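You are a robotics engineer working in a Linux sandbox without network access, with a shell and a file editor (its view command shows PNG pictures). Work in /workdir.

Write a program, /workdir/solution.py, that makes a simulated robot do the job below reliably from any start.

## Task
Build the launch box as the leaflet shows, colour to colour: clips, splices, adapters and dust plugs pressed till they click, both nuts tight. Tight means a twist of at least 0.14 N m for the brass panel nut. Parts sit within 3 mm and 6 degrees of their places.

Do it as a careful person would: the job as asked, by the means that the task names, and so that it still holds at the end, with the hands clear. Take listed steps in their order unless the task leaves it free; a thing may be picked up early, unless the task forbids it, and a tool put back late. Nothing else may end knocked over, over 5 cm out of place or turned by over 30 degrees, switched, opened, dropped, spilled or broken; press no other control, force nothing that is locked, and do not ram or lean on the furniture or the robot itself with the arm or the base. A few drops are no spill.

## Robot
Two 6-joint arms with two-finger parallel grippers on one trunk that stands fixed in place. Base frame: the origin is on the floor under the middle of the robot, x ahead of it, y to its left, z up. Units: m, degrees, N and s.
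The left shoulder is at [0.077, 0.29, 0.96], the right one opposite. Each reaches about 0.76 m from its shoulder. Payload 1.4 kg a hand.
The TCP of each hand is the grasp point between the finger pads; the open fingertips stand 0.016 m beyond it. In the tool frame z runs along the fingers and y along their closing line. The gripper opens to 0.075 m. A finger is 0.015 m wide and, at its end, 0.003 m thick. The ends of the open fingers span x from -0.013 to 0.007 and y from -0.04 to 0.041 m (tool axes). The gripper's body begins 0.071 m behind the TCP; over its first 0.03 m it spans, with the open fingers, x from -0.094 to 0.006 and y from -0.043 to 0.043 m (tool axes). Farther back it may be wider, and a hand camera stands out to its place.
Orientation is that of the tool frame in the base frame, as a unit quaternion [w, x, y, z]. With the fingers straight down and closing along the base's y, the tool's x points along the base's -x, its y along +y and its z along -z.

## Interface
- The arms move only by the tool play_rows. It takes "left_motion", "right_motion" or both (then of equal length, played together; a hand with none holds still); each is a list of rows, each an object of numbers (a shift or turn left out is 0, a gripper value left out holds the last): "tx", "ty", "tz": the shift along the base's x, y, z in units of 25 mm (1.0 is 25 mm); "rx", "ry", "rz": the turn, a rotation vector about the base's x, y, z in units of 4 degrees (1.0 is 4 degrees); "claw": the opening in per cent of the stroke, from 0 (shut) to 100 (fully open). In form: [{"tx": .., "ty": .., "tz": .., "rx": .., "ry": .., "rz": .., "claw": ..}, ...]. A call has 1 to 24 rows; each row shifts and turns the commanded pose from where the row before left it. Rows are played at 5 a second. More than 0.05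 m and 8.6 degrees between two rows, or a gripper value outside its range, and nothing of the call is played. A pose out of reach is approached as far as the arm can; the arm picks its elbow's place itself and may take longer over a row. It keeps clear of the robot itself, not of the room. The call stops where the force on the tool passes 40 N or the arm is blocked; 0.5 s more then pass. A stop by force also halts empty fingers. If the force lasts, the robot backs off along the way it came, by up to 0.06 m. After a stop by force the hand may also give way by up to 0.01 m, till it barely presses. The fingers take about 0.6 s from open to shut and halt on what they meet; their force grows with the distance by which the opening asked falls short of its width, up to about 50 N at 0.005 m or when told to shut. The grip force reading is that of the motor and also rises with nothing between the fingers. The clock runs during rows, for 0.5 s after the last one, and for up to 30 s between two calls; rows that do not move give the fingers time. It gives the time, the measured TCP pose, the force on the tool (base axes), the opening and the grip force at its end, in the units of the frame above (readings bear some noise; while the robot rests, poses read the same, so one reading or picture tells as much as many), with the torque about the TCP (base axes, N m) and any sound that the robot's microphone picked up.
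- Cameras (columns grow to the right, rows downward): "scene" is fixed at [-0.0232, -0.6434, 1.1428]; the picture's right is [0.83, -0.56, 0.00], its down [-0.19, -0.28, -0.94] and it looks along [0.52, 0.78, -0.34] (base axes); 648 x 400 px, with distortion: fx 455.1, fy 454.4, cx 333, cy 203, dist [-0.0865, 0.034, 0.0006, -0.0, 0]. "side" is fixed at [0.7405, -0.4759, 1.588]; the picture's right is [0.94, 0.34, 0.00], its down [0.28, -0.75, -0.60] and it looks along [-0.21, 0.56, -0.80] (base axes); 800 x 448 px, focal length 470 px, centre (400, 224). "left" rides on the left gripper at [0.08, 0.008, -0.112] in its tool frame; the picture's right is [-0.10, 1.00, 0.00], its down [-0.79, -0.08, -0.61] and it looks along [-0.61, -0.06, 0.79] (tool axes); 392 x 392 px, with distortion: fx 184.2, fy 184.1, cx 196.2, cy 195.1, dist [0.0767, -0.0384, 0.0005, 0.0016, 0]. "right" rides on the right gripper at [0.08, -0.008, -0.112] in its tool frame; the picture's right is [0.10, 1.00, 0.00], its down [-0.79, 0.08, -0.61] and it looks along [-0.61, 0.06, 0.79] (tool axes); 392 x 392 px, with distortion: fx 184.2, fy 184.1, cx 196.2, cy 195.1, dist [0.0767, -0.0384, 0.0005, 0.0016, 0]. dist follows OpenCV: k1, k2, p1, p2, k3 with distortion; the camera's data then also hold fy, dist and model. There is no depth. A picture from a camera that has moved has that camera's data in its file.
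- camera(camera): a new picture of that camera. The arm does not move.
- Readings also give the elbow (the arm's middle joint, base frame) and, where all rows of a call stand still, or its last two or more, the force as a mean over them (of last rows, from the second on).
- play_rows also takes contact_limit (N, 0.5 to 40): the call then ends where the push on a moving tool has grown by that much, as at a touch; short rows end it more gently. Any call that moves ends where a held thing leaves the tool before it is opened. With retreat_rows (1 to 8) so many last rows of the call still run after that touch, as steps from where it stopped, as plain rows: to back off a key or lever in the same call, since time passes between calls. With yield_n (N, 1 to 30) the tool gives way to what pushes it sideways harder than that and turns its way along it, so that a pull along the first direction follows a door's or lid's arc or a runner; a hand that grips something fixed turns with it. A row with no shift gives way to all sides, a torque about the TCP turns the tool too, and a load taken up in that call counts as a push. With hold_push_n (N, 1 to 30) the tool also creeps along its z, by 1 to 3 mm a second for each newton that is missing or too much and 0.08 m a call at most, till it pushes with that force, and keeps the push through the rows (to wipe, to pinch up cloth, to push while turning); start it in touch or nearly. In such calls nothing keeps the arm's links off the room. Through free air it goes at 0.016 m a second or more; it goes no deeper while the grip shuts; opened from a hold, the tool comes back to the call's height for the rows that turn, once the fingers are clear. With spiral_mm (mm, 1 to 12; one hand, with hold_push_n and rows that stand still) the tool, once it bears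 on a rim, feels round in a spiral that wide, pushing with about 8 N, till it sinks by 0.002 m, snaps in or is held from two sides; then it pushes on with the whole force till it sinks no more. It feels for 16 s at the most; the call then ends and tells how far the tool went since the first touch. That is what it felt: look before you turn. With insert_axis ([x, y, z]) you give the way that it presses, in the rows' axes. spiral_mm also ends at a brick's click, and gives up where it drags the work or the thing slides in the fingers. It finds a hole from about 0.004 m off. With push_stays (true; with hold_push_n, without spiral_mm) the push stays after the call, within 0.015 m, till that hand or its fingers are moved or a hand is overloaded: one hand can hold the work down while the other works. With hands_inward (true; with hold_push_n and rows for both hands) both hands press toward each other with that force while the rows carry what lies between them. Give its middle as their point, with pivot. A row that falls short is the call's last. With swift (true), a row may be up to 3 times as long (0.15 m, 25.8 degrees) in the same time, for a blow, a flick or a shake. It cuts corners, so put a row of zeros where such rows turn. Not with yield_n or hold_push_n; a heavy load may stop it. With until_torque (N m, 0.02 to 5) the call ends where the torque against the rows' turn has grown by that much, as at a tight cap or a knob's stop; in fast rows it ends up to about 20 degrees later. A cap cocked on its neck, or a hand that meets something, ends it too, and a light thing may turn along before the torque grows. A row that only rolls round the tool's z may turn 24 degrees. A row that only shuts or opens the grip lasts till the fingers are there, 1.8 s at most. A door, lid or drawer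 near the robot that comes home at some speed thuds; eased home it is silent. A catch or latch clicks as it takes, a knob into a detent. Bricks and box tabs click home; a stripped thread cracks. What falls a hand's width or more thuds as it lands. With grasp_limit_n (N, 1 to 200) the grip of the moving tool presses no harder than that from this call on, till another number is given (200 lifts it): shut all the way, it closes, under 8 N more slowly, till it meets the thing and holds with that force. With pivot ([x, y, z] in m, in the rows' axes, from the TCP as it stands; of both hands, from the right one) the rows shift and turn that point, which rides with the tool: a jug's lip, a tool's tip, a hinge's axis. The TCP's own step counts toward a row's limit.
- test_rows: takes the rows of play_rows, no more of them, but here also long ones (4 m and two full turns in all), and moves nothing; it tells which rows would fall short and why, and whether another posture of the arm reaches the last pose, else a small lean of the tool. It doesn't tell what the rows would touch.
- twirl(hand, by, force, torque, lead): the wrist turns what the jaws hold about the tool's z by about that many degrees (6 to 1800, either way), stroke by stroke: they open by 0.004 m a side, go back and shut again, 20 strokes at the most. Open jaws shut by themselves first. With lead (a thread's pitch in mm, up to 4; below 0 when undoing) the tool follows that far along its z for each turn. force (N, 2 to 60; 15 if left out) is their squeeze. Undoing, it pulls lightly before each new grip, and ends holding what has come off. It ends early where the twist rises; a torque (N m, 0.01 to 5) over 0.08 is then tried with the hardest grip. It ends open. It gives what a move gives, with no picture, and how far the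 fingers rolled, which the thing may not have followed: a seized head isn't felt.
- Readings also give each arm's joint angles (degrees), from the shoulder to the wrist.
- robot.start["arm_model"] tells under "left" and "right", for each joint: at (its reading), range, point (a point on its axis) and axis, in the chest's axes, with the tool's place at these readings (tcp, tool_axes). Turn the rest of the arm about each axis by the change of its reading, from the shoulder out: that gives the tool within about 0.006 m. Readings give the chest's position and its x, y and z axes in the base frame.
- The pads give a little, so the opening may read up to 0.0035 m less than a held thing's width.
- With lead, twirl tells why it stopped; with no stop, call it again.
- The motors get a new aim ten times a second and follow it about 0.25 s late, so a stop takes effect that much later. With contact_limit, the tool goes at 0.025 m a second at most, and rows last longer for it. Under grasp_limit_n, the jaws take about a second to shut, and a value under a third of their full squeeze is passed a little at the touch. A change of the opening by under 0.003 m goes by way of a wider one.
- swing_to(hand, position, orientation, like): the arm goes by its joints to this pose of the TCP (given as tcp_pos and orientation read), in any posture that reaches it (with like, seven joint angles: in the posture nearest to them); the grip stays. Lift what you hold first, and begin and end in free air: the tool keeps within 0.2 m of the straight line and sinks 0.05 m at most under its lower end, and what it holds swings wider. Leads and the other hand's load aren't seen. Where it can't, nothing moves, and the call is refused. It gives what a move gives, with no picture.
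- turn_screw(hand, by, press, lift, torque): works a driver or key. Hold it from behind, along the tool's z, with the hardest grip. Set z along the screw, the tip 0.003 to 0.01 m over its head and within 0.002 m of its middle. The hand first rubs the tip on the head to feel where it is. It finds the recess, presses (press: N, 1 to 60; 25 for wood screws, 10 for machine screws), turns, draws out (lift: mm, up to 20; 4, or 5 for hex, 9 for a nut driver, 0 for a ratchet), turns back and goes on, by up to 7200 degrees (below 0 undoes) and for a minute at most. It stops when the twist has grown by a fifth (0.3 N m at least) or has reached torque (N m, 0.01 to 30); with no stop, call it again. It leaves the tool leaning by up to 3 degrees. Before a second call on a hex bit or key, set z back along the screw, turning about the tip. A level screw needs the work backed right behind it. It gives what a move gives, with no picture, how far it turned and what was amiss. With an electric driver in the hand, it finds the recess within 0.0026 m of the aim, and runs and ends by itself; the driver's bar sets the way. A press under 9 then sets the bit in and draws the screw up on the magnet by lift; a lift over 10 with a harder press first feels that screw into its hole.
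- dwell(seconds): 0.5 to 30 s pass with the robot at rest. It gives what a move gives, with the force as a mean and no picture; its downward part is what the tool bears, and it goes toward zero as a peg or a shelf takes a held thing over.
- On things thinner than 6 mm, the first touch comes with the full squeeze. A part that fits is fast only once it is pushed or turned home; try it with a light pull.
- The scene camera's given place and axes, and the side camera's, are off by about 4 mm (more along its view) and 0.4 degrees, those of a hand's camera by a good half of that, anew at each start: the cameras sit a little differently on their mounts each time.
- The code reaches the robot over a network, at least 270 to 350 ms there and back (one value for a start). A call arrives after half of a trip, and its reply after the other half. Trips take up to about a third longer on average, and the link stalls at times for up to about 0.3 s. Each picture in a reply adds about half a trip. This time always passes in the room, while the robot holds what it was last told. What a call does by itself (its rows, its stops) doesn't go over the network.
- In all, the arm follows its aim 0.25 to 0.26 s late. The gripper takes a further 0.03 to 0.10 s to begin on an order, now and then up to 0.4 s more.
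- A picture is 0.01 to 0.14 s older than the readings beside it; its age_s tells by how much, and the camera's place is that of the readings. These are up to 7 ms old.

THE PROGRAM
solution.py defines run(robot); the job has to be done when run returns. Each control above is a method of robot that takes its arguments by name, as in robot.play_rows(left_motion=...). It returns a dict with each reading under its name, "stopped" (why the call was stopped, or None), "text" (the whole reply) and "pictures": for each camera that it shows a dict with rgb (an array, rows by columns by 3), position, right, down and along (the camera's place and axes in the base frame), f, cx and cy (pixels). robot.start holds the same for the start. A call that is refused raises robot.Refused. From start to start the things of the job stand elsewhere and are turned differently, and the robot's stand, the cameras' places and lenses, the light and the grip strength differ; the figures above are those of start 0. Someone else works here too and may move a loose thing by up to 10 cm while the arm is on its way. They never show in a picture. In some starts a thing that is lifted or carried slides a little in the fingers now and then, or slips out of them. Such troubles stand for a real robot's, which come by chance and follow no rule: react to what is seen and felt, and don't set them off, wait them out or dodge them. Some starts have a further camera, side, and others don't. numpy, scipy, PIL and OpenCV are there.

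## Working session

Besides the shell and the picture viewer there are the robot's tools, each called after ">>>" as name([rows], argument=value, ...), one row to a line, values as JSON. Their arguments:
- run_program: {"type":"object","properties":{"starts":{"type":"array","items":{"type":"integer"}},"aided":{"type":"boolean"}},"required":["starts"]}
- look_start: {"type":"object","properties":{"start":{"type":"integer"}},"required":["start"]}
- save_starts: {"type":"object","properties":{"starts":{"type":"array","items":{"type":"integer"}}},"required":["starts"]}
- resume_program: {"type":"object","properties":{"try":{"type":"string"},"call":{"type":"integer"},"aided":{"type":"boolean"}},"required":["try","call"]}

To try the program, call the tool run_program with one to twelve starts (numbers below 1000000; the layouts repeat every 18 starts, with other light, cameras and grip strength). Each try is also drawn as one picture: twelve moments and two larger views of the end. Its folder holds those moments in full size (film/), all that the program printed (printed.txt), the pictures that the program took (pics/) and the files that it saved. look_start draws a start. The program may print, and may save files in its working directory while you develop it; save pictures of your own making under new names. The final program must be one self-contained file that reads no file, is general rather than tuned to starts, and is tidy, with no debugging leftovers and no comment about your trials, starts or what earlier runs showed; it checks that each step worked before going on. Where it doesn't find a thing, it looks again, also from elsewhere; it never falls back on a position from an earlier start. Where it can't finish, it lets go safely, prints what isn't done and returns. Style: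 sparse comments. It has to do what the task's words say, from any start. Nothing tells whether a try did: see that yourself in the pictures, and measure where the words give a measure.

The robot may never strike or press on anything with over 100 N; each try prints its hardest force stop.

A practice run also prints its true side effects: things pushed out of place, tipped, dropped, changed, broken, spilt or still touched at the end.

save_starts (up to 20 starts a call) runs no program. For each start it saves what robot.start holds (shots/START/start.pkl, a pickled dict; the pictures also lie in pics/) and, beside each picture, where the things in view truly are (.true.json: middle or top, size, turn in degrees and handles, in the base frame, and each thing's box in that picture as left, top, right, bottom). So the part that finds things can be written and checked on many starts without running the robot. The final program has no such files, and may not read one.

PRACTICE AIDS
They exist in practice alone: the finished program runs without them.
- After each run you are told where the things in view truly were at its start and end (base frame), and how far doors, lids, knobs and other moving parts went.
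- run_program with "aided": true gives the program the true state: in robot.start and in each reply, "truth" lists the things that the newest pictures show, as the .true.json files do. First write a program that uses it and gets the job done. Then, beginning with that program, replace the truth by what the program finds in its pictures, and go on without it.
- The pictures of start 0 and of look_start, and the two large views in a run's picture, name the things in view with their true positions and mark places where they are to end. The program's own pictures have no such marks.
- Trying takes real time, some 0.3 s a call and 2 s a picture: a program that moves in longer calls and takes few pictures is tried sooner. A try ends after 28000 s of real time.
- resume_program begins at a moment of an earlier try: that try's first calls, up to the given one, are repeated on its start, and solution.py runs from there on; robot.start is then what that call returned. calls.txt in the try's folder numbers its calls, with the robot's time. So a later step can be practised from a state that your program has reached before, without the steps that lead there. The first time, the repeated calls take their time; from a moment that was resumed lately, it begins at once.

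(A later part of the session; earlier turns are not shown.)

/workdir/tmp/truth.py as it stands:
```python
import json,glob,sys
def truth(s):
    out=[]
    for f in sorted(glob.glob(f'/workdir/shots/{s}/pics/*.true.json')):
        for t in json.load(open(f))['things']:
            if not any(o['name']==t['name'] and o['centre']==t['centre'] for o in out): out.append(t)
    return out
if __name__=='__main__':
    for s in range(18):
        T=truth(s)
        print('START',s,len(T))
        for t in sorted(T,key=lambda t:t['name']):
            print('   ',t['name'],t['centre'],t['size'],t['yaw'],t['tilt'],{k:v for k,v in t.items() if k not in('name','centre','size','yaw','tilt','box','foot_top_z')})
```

```bash
cd /workdir && cat tmp/fake.py && cat tmp/dev.py tmp/w.py tmp/plan.py && cat /tmp/f.txt | head -100
```

```text
"""Kinematic stand-in for logic tests: python3 tmp/fake.py START [seed]"""
import sys, pickle, time, importlib.util, os
import numpy as np, cv2
sys.path.insert(0, '/workdir/tmp')
from truth import truth
spec = importlib.util.spec_from_file_location('S', os.environ.get('SOL', '/workdir/solution.py')); S = importlib.util.module_from_spec(spec); sys.modules['S'] = S; spec.loader.exec_module(S)
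from S import pose, rot, rot_x, rot_y, rot_z, inv, apply, forward, inverse, rad, norm, unit, UP, MM, TABLE, SIGN, flat, Rotation, shifted, tilt_of, yaw_of, wrap
KIND = {'plug': 'plug', 'adapter': 'adapter', 'nut': 'nut', 'clip': 'clip', 'splice': 'splice', 'spool': 'spool', 'case': 'case', 'panel': 'panel'}
COL = dict(nut='brass', clip='red', splice='purple')
WIDTH = dict(spool=55, clip=23, nut=20.7)
class Th:
    def __init__(s, kind, colour, T, form=None):
        s.kind, s.colour, s.local, s.on = kind, colour, T, None; s.form = form or (S.Solids(S.case_solids()) if kind == 'case' else S.Solids(S.panel_solids()) if kind == 'panel' else S.SHAPE[kind]); s.fast = False; s.turn = 0
    @property
    def T(s): return s.local if s.on is None else s.on.T @ s.local
class FArm:
    def __init__(s, side, q, rng):
        s.side, s.q, s.aim, s.w, s.held = side, q.copy(), q.copy(), .075, None; s.off = rng.normal(0, 1, 6) * rad([.4, .5, .6, 2, 1, 2]); s.cmd = forward(side, q); s.tz = 0; s.lash = np.zeros(6)
    @property
    def T(s): return forward(s.side, s.q + s.off + s.lash)
class Fake:
    class Refused(Exception): pass
    def __init__(s, n, seed=0):
        s.rng = rng = np.random.default_rng(n * 100 + seed); st = pickle.load(open(f'/workdir/shots/{n % 18}/start.pkl', 'rb')); s.t = 0; s.pics = 0; s.heard = ''
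        s.things = []
        for t in truth(n % 18):
            kind = KIND.get(t['name'].split()[-1])
            if not kind: continue
            th = Th(kind, COL.get(kind, t['name'].split()[0]), None); R = rot_z(rad(t['yaw'])); c = np.array(t['centre'])
            if t['tilt'] > 60 and kind in ('adapter', 'plug', 'nut'): R = R @ th.form.sides()[0]
            th.local = pose(R, np.r_[c[:2], TABLE - (th.form.hull @ R.T)[:, 2].min()] - (R @ th.form.middle) * [1, 1, 0]); s.things.append(th)
        s.case, s.panel = [next(t for t in s.things if t.kind == k) for k in ('case', 'panel')]
        for kind, colour in (('adapter', 'teal'), ('plug', 'teal'), ('tray', 'white')):
            if any(t.kind == kind and t.colour == colour for t in s.things): continue
            while True:
                p = np.array([rng.uniform(.36, .66), rng.uniform(-.38, .1), TABLE])
                if min(t.form.distances(apply(inv(t.T), p[None]))[0] for t in s.things) > (.08 if kind == 'tray' else .05): break
            s.things.append(Th(kind, colour, flat(p[0], p[1], rng.uniform(-3, 3)), S.Solids([S.box(0, 0, 0, 6, 70, 70, 'white')]) if kind == 'tray' else None))
        s.arms = {}; s.cam = {}; s.pic0 = st['pictures']
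        for h in ('left', 'right'):
            j, e = st[h + '_joint angles'], SIGN[h]; q = rad([e * j[0], j[1], j[3], j[4], e * (j[5] - 90), e * j[6]]); s.arms[h] = FArm(h, q, rng); s.cam[h] = inv(forward(h, q)) @ S.View(st['pictures'][h]).T
        v = S.View(st['pictures']['left']); s.rays = {h: S.View(st['pictures'][h]).rays(np.stack(np.meshgrid(np.arange(392), np.arange(392)), -1).reshape(-1, 2)) for h in s.arms}
        s.start = s.reply(); s.start['pictures'] = st['pictures']; s.events = []
    def reply(s, stopped=None):
        r = dict(stopped=stopped, text=s.heard, time=s.t); s.heard = ''
        for h, a in s.arms.items():
            T = forward(h, a.q); *xyz, w = Rotation.from_matrix(T[:3, :3]).as_quat(); d = np.degrees(a.q); e = SIGN[h]
            r.update({h + '_tcp_pos': T[:3, 3].round(4).tolist(), h + '_orientation': np.round([w, *xyz], 3).tolist(), h + '_force': [0, 0, 0], h + '_torque': [0, 0, a.tz], h + '_grip_width': round(a.w, 4), h + '_grip_force': 0,
                      h + '_joint angles': np.round([e * d[0], d[1], 0, d[2], d[3], 90 + e * d[4], e * d[5]], 1).tolist()})
        return r
    def seats(s, th):
        k = th.kind
        if k in ('spool', 'clip'): return [(s.case, flat(x * MM, y * MM, 0, z * MM), e * MM, t * MM) for c, (x, y) in S.HUBS.items() for z, e, t in [(4, 23.2, 2) if k == 'spool' else (30.5, 7.8, 1.1)]]
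        if k == 'splice': return [(s.case, flat(x * MM, y * MM, 0, .0165), .003, .0019) for x, y in S.CRADLES]
        if k == 'panel': return [(s.case, flat(0, 0, 0, .05), .008, .0012)]
        if k == 'nut': return [(s.case, flat(x * MM, y * MM, 0, .0525), .0055, .0015) for x, y in S.STUDS]
        if k in ('adapter', 'plug'): return [(s.panel, flat(x * MM, y * MM, 0, z * MM), e * MM, .001) for x, y in S.PORTS.values() for z, e in [(-9, 11) if k == 'adapter' else (9, 7.6)]]
        return []
    def support(s, th, T, pushed=False):
        """height by which th at T must rise; the seat it is in"""
        for f, L, entry, tol in s.seats(th):
            D = inv(f.T @ L) @ T; d = norm(D[:2, 3]); yaw = 0 if th.kind in ('spool', 'clip', 'nut') else abs(wrap(yaw_of(D), 2 * np.pi if th.kind == 'panel' else np.pi))
            if d < .008 and D[2, 3] < entry + .02:
                inside = getattr(th, 'inside', False) and D[2, 3] < entry
                if inside or d < tol and yaw < rad(.8 if th.kind == 'panel' else 5) and tilt_of(D) < rad(7):
                    stop = 0 if pushed or th.fast or th.kind in ('spool', 'panel') else .002
                    if th.kind == 'nut': stop = .005 - th.turn / 360 * MM
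                    th.inside = D[2, 3] < entry - .0003
                    return stop - D[2, 3], (f, L)
                return entry - D[2, 3], None
        th.inside = False
        return TABLE - apply(T, th.form.hull)[:, 2].min(), None
    def step(s, a, aim, pushed=False):
        a.aim = aim; fr = S.FRICTION; off = -rad([0, .2, 0, .05, 0, 0]); q0 = a.q.copy(); q = np.clip(a.q, aim - off - fr, aim - off + fr)
        q = q + (q != a.q) * s.rng.normal(0, 1, 6) * S.SCATTER * .7; a.q = q; a.lash = np.clip(a.lash - (q - q0), -S.BACKLASH, S.BACKLASH)
        th = a.held
        if th:
            if th.kind == 'nut' and th.inside_flag:
                dz = -np.degrees(wrap(yaw_of(a.T) - yaw_of(forward(a.side, q0 + a.off)))); th.turn = min(1830, th.turn + dz); a.tz = .33 if th.turn >= 1830 else .05
            if th.fast:
                D = th.T[2, 3] - (a.T @ a.grip)[2, 3]
                a.q[1] += D / S.tool_jacobian(a.side, a.q)[2, 1]
                if th.kind == 'nut': th.local[2, 3] = .0575 - th.turn / 360 * MM
                return
            for _ in range(2):
                up, seat = s.support(th, a.T @ a.grip, pushed)
                if up > 0: a.q[1] += up / S.tool_jacobian(a.side, a.q)[2, 1]
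            th.on = None; th.local = a.T @ a.grip; th.inside_flag = bool(seat) and th.inside
            if seat and th.inside and (pushed and up > -1e-4 and th.kind not in ('spool', 'panel', 'nut') or th.kind == 'nut' and th.turn > 200): s.fit(th, seat); s.heard = 'heard: snap' * (th.kind != 'nut')
        X = apply(a.T, S.hand_points(a.w)[::2])
        if X[:, 2].min() < TABLE - .001: s.event('hand in table %.1f' % ((TABLE - X[:, 2].min()) * 1e3))
        for t in s.things:
            if t is not th:
                Y = apply(inv(t.T), X); Y = Y[norm(Y - t.form.middle, axis=1) < t.form.radius]
                if len(Y) and t.form.distances(Y).min() < -.001: s.event(f'hand in {t.colour} {t.kind}')
    def event(s, e):
        if not s.events or s.events[-1] != e: print('   [fake] %.0f' % s.t, e)
        s.events.append(e)
    def fit(s, th, seat):
        f, L = seat; th.on = f; th.local = L @ pose(rot_z(yaw_of(inv(f.T) @ th.T) * 0 if th.kind != 'splice' else 0)); th.fast = th.kind not in ('spool', 'panel'); s.event(f'fitted {th.colour} {th.kind}')
    def claw(s, a, w):
        if a.held and w > a.w + .001:
            th = a.held; a.held = None; a.tz = 0
            if not th.fast:
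                up, seat = s.support(th, th.T)
                if seat and (th.kind in ('spool', 'panel')): s.fit(th, seat)
                elif seat: T = th.T; th.on = seat[0]; th.local = seat[1] @ pose(p=UP * (.005 - th.turn / 360 * MM if th.kind == 'nut' else .002))
                else:
                    T = th.T
                    if -up > .006: s.event(f'dropped {th.kind} from {-up * 1e3:.0f}')
                    Rs = [np.eye(3)] + (th.form.sides() if th.kind in S.SHAPE else []) + [rot_x(np.pi)]; Rs += [R @ rot_z(np.pi) for R in Rs]
                    R0 = max(Rs, key=lambda R: R[2] @ T[2, :3]) if not (th.kind in S.SHAPE and th.form.lathed and 50 < np.degrees(tilt_of(T)) < 130) else T[:3, :3]
                    R = rot(S.aligning(T[:3, :3] @ R0[2], UP)) @ T[:3, :3]; c = apply(T, th.form.middle); th.local = pose(R, c - R @ th.form.middle); th.local[2, 3] += TABLE - apply(th.local, th.form.hull)[:, 2].min()
        if a.held: return
        if w < a.w:
            best = None
            pad = np.array([(x, y, z) for x in (-.004, 0, .004) for z in np.arange(.0015, .015, .0016) for y in np.linspace(-a.w / 2, a.w / 2, 120)])
            for th in s.things:
                hit = th.form.distances(apply(inv(th.T) @ a.T, pad)) < 0
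                if hit.any() and (best is None or th.form.radius < best[0].form.radius): best = th, pad[hit, 1].min(), pad[hit, 1].max()
            if best and best[2] - best[1] > w:
                th, lo, hi = best; a.w = hi - lo; a.held = th; a.grip = shifted(inv(a.T) @ th.T, [0, -(lo + hi) / 2, 0]); th.inside_flag = th.on is not None; th.inside = th.on is not None; return
        a.w = w
    def play_rows(s, left_motion=None, right_motion=None, swift=False, hold_push_n=None, until_torque=None, **kw):
        a, rows = (s.arms['left'], left_motion) if left_motion else (s.arms['right'], right_motion); s.t += .85 + .2 * len(rows); assert len(rows) <= 24
        for r in rows:
            d = np.array([r.get(k, 0) for k in ('tx', 'ty', 'tz', 'rx', 'ry', 'rz')]) * np.repeat([.025, rad(4)], 3); k = 3 if swift else 1
            if norm(d[:3]) > .05 * k or norm(d[3:]) > rad(8.6) * k: raise s.Refused('row too long')
        for r in rows:
            d = np.array([r.get(k, 0) for k in ('tx', 'ty', 'tz', 'rx', 'ry', 'rz')]) * np.repeat([.025, rad(4)], 3); a.cmd = pose(rot(d[3:]) @ a.cmd[:3, :3], a.cmd[:3, 3] + d[:3])
            if 'claw' in r: s.claw(a, r['claw'] / 100 * .075)
            q = inverse(a.side, a.cmd)
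            if S.slack(q) < -.01: s.heard = 'out of reach'; return s.reply()
            s.step(a, q)
            if until_torque and a.tz > .3 and not getattr(a, 'tight', 0): a.tight = 1; return s.reply('torque')
        a.tight = 0
        if hold_push_n and a.held:
            th = a.held; up, seat = s.support(th, th.T, True)
            if seat: s.fit(th, seat); s.heard = 'heard: snap'; a.q = inverse(a.side, shifted(a.T, UP * min(up, 0))) - a.off - a.lash
        return s.reply()
    def swing_to(s, hand, position, orientation, like):
        a = s.arms[hand]; w, *xyz = orientation; a.cmd = pose(Rotation.from_quat([*xyz, w]).as_matrix(), position); s.t += 1.5; q = inverse(hand, a.cmd)
        if q is None: raise s.Refused('no')
        for x in np.linspace(a.aim, q, 5)[1:]: s.step(a, x)
        return s.reply()
    def dwell(s, seconds): s.t += seconds; return s.reply()
    def camera(s, camera):
        a = s.arms[camera]; C = a.T @ s.cam[camera]; eye = C[:3, 3]; rays = s.rays[camera] @ C[:3, :3].T; s.t += .55; s.pics += 1
        depth = np.where(rays[:, 2] < -1e-3, (TABLE - eye[2]) / np.minimum(rays[:, 2], -1e-3), 9); X = eye + rays * depth[:, None]
        on = (X[:, 0] > .3) & (X[:, 0] < .9) & (abs(X[:, 1] - .12) < .62); img = np.where(on[:, None], np.array(S.RGB['table'], float), np.array([70., 90, 130])); depth[~on] = 9
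        for th in s.things:
            T = th.T; c = apply(T, th.form.middle) - eye; i = np.flatnonzero(c @ c - (rays @ c) ** 2 < th.form.radius ** 2)
            if not len(i): continue
            e, r = apply(inv(T), eye), rays[i] @ T[:3, :3]; d, k = th.form.cast(e, r); m = d < depth[i]; i, d, k, r = i[m], d[m], k[m], r[m]
            col = np.array([dict(S.RGB, shade=(115, 113, 108)).get(x[3]) or dict(dark=np.array(S.RGB.get(th.colour, (0, 0, 0))) * .35, light=(150, 105, 210)).get(x[3], S.RGB.get(th.colour)) if x[3] != 'none' else (60, 60, 62) for x in th.form.solids], float)
            P = (e + r * d[:, None] - th.form.mid[k]) / th.form.half[k]; n = np.where(abs(P) > .9999, np.sign(P), 0); side = th.form.round[k] & (n[:, 2] == 0); n[side, :2] = P[side, :2]
            img[i] = col[k] * (.6 + .42 * (n @ T[2, :3]).clip(0, 1) ** 2)[:, None]; depth[i] = d
        img = img.reshape(392, 392, 3); pic = dict(s.pic0[camera]); R = forward(camera, a.q) @ s.cam[camera]
        pic.update(position=R[:3, 3].round(4), right=R[:3, 0].round(4), down=R[:3, 1].round(4), along=R[:3, 2].round(4)); v = S.View.__new__(S.View); v.f = np.array([pic['f'], pic['fy']]); v.c = np.array([pic['cx'], pic['cy']]); v.k = pic['dist']; v.T = C; v.hidden = np.zeros((392, 392), bool)
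        img[v.covered([apply(a.T, X) for X in S.hand_pieces(a.w + .001)])] = 40
        pic['rgb'] = np.uint8(np.clip(cv2.GaussianBlur(img, (5, 5), .8) + s.rng.normal(0, 1.5, img.shape), 0, 255)); s.last = pic['rgb']
        return dict(pictures={camera: pic})
if __name__ == '__main__':
    n = int(sys.argv[1]); os.makedirs(f'/tmp/fake{n}', exist_ok=True); os.chdir(f'/tmp/fake{n}'); r = Fake(n, int(sys.argv[2]) if len(sys.argv) > 2 else 0); t0 = time.time()
    try: S.run(r)
    finally:
        print('FAKE', n, 'sim %.0f' % r.t, 'real %.0f' % (time.time() - t0), 'pics', r.pics, 'fitted', sum(t.on is not None for t in r.things), 'tight', [t.turn >= 1830 for t in r.things if t.kind == 'nut'], 'hits', sorted({e for e in r.events if not e.startswith('fitted') and 'table' not in e}))
# ---- development wrapper
import pickle, time, os, sys, traceback
np.set_printoptions(precision=2, suppress=True, linewidth=200)
deg = np.degrees
LOG = []
def note(r):
    return [l for l in r['text'].split('\n') if l and not l.startswith(('time:', 'left_', 'right_', 'chest', 'left joints', 'right joints', 'stopped'))]
class Spy:
    def __init__(s, robot): s.r = robot; s.start = robot.start; s.n = 0; s.truth = robot.start.get('truth'); s.tag = ''; s.Refused = robot.Refused; s.t = 0
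    def __getattr__(s, name):
        if name.startswith('_'): raise AttributeError(name)
        def call(**kw):
            r = getattr(s.r, name)(**kw); s.n += 1
            if name == 'camera': s.pic = r['pictures'][kw['camera']]; s.truth = r.get('truth')
            else:
                s.t = r['time']
                if note(r) or r['stopped'] and 'torque grew' not in r['stopped']: print('  !', s.n, name, r['stopped'], str(note(r))[:150])
            return r
        return call
_look = Arm.look
def look(a):
    v = _look(a); r = a.robot
    if hasattr(r, 'pic'):
        v.index = len(LOG); LOG.append(dict(kind='cam', tag='%s %s' % (r.tag, sys._getframe(1).f_code.co_name), h=a.side, pic=r.pic, truth=r.truth, T=v.T, tool=v.tool, q=v.q, lash=v.lash, width=v.width, n=r.n, t=r.t))
    return v
Arm.look = look
# ---- development run
import functools, builtins
TRACE = sys.stdout if 'fake' in os.getcwd() else open('trace.txt', 'w')
def print(*a): builtins.print(*a, file=TRACE, flush=True)
def brief(t):
    if t is None or t.local is None: return '-'
    return '%s/%s(%.0f,%.0f,%.1f y%.0f t%.0f)' % (t.kind, t.hue, *(t.centre[:2] * 1e3), t.lift * 1e3, deg(yaw_of(t.T)), deg(tilt_of(t.T)))
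DEPTH = [0]
def traced(name):
    f = getattr(Job, name)
    @functools.wraps(f)
    def g(job, *a, **k):
        r = job.left.robot; t0 = time.process_time()
        args = ' '.join(x.name if isinstance(x, Step) else brief(x) if isinstance(x, Thing) else x.side if isinstance(x, Arm) else 'G(c%.1f p%.0f o%.0f)' % (x.cost, deg(np.arccos(-x.tool[2, 2])), x.opening * 1e3) if isinstance(x, Grasp) else '' for x in a)
        print('%5.0f #%d %s%s %s' % (r.t, r.n, ' ' * DEPTH[0], name, args)); DEPTH[0] += 1
        if name in ('do', 'search', 'set_down', 'shift', 'inspect') and (len(NT) >= MAXT[0] or r.t > MAXT[1]): raise Enough()
        if name == 'do':
            r.tag = a[0].name; save(job, 'st_%d' % r.n)
        try: out = f(job, *a, **k)
        finally: DEPTH[0] -= 1
        if name == 'inspect': print('         ', ' ' * DEPTH[0], '->', out, brief(a[0]))
        if name == 'take': print('         ', ' ' * DEPTH[0], '-> width %.1f' % (a[0].width * 1e3), 'grip', untwist(inv(a[2].grip) @ a[1].local) / np.repeat([MM, rad(1)], 3))
        if name == 'survey': print('  case', brief(job.bench.case), 'panel', brief(job.bench.panel), '\n  ', ' '.join(brief(p) for p in job.bench.parts + job.bench.fixtures))
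        return out
    setattr(Job, name, g)
for n in 'survey search bring_case locate inspect take set_down shift clear fit tighten do draw_near slide_case'.split(): traced(n)
def register():
    if 'S' not in sys.modules or sys.modules['S'].Job is not Job:
        import types
        m = sys.modules['S'] = types.ModuleType('S'); m.__dict__.update(globals())
        for v in list(globals().values()):
            if isinstance(v, type) and v.__module__ == __name__: v.__module__ = 'S'
def save(job, name):
    register(); r = job.left.robot
    for a in (job.left, job.right): a.robot = None
    try: pickle.dump(job, open(name + '.pkl', 'wb'))
    except Exception as e: print('save failed', e)
    for a in (job.left, job.right): a.robot = r
def touched(job, step, aim, mouth, touches, sunk):
    arm = job.left; D = inv(mouth) @ touches[-1] @ arm.load.local
    R = touches[-1][:3, :3].T; off = R @ (touches[-1] @ arm.load.local - mouth)[:3, 3] / MM; rd = touches[-1][:3, :3].T @ getattr(job.bench, step.frame).T[:3, :3].T @ unit((arm.tool[:3, 3] - arm.base) * [1, 1, 0])
    print('         touch %d aim' % len(touches), (R @ (aim - mouth)[:3, 3] / MM)[:2], 'at', off[:2], 'out', rd[:2], 'rot', deg(rotvec(D[:3, :3])), 'sunk %.1f' % (sunk / MM), 'F', arm.force, 'J6 %.0f' % deg(arm.q[5]))
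Job.touched = touched
def stroked(job, nut, angle, reply): print('         stroke %.0f total %.0f Tz %.2f' % (deg(angle), deg(angle + nut.turned), reply['left_torque'][2]), 'F', np.array(reply['left_force']), (reply['stopped'] or '')[11:40])
Job.stroked = stroked
_follow = Job.follow
def follow(job, view, part):
    b = part.taken; now = job.in_hand(view, part); ok = _follow(job, view, part); m = pose(p=part.form.middle)
    if not ok or part.taken is not b: print('         slid', ok, None if now is None or b is None else gap(b @ m, now @ m) / np.repeat([MM, rad(1)], 3), 'pic', view.index)
    return ok
Job.follow = follow
def run(robot):
    r = Spy(robot)
    if RESUME:
        register(); job = pickle.load(open('/workdir/runs/%s/%s.pkl' % RESUME, 'rb')); r.n = int(RESUME[1][3:]); r.t = robot.start.get('time', 0); MAXT[1] += r.t
        for a in (job.left, job.right): a.robot = r
    else: job = Job(r)
    JOB.append(job)
    try: (PLAN or Job.build)(job)
    except Enough: print('ENOUGH')
    except Exception: print(traceback.format_exc())
    finally:
        print('END t %.0f calls %d cpu %.0f pics %d' % (r.t, r.n, time.process_time(), len(LOG)))
        builtins.print('troubles', len(NT), 'last', r.tag)
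        if 'fake' not in os.getcwd(): pickle.dump(LOG, open('log.pkl', 'wb'))
JOB = []
PLAN = RESUME = None
def overlay(job, view, k=2):
    img = cv2.resize(np.uint8(view.rgb), None, fx=k, fy=k, interpolation=cv2.INTER_CUBIC); b = job.bench
    def dots(uv, c):
        for u, v in (uv + .5) * k - .5: cv2.circle(img, (int(u * 16), int(v * 16)), 10, c, -1, cv2.LINE_AA, 4)
    for f in b.frames:
        try: dots(view.pixel(apply(f.T, visible_edges(view, b.model(f), inv(view.T) @ f.T)[0])), (0, 255, 0))
        except Exception: pass
    for p in b.parts:
        if (p.centre - view.T[:3, 3]) @ view.T[:3, 2] > .03: dots(view.pixel(p.hull), (255, 255, 255) if p.on else (255, 0, 255))
    return img
_ti = Trouble.__init__
def ti(self, *a):
    _ti(self, *a)
    if JOB and VIEW:
        NT.append(1); n = JOB[0].left.robot.n; cv2.imwrite('trouble_%d.png' % n, overlay(JOB[0], VIEW[0])[..., ::-1]); save(JOB[0], 'tr_%d' % n)
Trouble.__init__ = ti
VIEW = []; NT = []; MAXT = [14, 4500]
class Enough(Exception): pass
_look2 = Arm.look
def look2(a):
    v = _look2(a); VIEW[:] = [v]; LOG[-1]['tag'] = '%s %s' % (a.robot.tag, sys._getframe(1).f_code.co_name)
    if JOB: LOG[-1]['things'] = [(t.kind, t.hue, t.T.copy(), 'held' if t.held else t.on and t.on.kind) for t in JOB[0].bench.frames + JOB[0].bench.parts]
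    return v
Arm.look = look2
_spot = Bench.spot
def spot(b, view, frame, *a, **k):
    out = _spot(b, view, frame, *a, **k)
    if hasattr(view, 'index'): LOG[view.index].setdefault('spot', []).append((frame.kind, out[0], out[1]))
    if out[1] < .68 and sys._getframe(1).f_code.co_name != 'calibrate' and sys._getframe(2).f_code.co_name != 'search': print('            weak %s %.2f pic %d' % (frame.kind, out[1], view.index))
    return out
Bench.spot = spot
def PLAN(job):
    job.persist(job.survey); b = job.bench
    def far(t): return min(norm((t.centre - a.base)[:2]) for a in (job.left, job.right))
    save(job, 'st_%d' % job.left.robot.n)
    for t in sorted([t for t in b.loose + [b.panel] if far(t) > .662], key=far)[::-1][:3]:
        def go():
            for _ in range(4):
                u = t if t is b.panel else min([p for p in b.loose if p.hue == t.hue], key=lambda p: norm(p.centre - t.centre))
                if u is b.panel: job.locate(u)
                elif not job.inspect(u): continue
                print('FAR', far(u), [(x['name'], x['centre'], x['tilt']) for x in job.left.robot.truth or [] if norm(np.array(x['centre']) - u.centre) < .03])
                if far(u) < .6: return
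                job.shift(u)
        try: job.persist(go)
        except Trouble: pass
    job.withdraw()
MAXT[:] = [5, 800]
   [fake] 268 fitted yellow spool
   [fake] 314 fitted orange spool
   [fake] 348 fitted red clip
   [fake] 525 fitted purple splice
   [fake] 682 fitted port panel
   [fake] 750 fitted brass nut
   [fake] 1339 fitted blue adapter
   [fake] 1424 fitted green adapter
   [fake] 1507 fitted beige adapter
   [fake] 1594 fitted teal adapter
   [fake] 1915 fitted blue plug
   [fake] 1958 fitted green plug
   [fake] 2081 fitted beige plug
   [fake] 2168 fitted teal plug
troubles 2 last teal dust plug
FAKE 3 sim 2178 real 69 pics 349 fitted 17 tight [np.False_, np.False_] hits []
```

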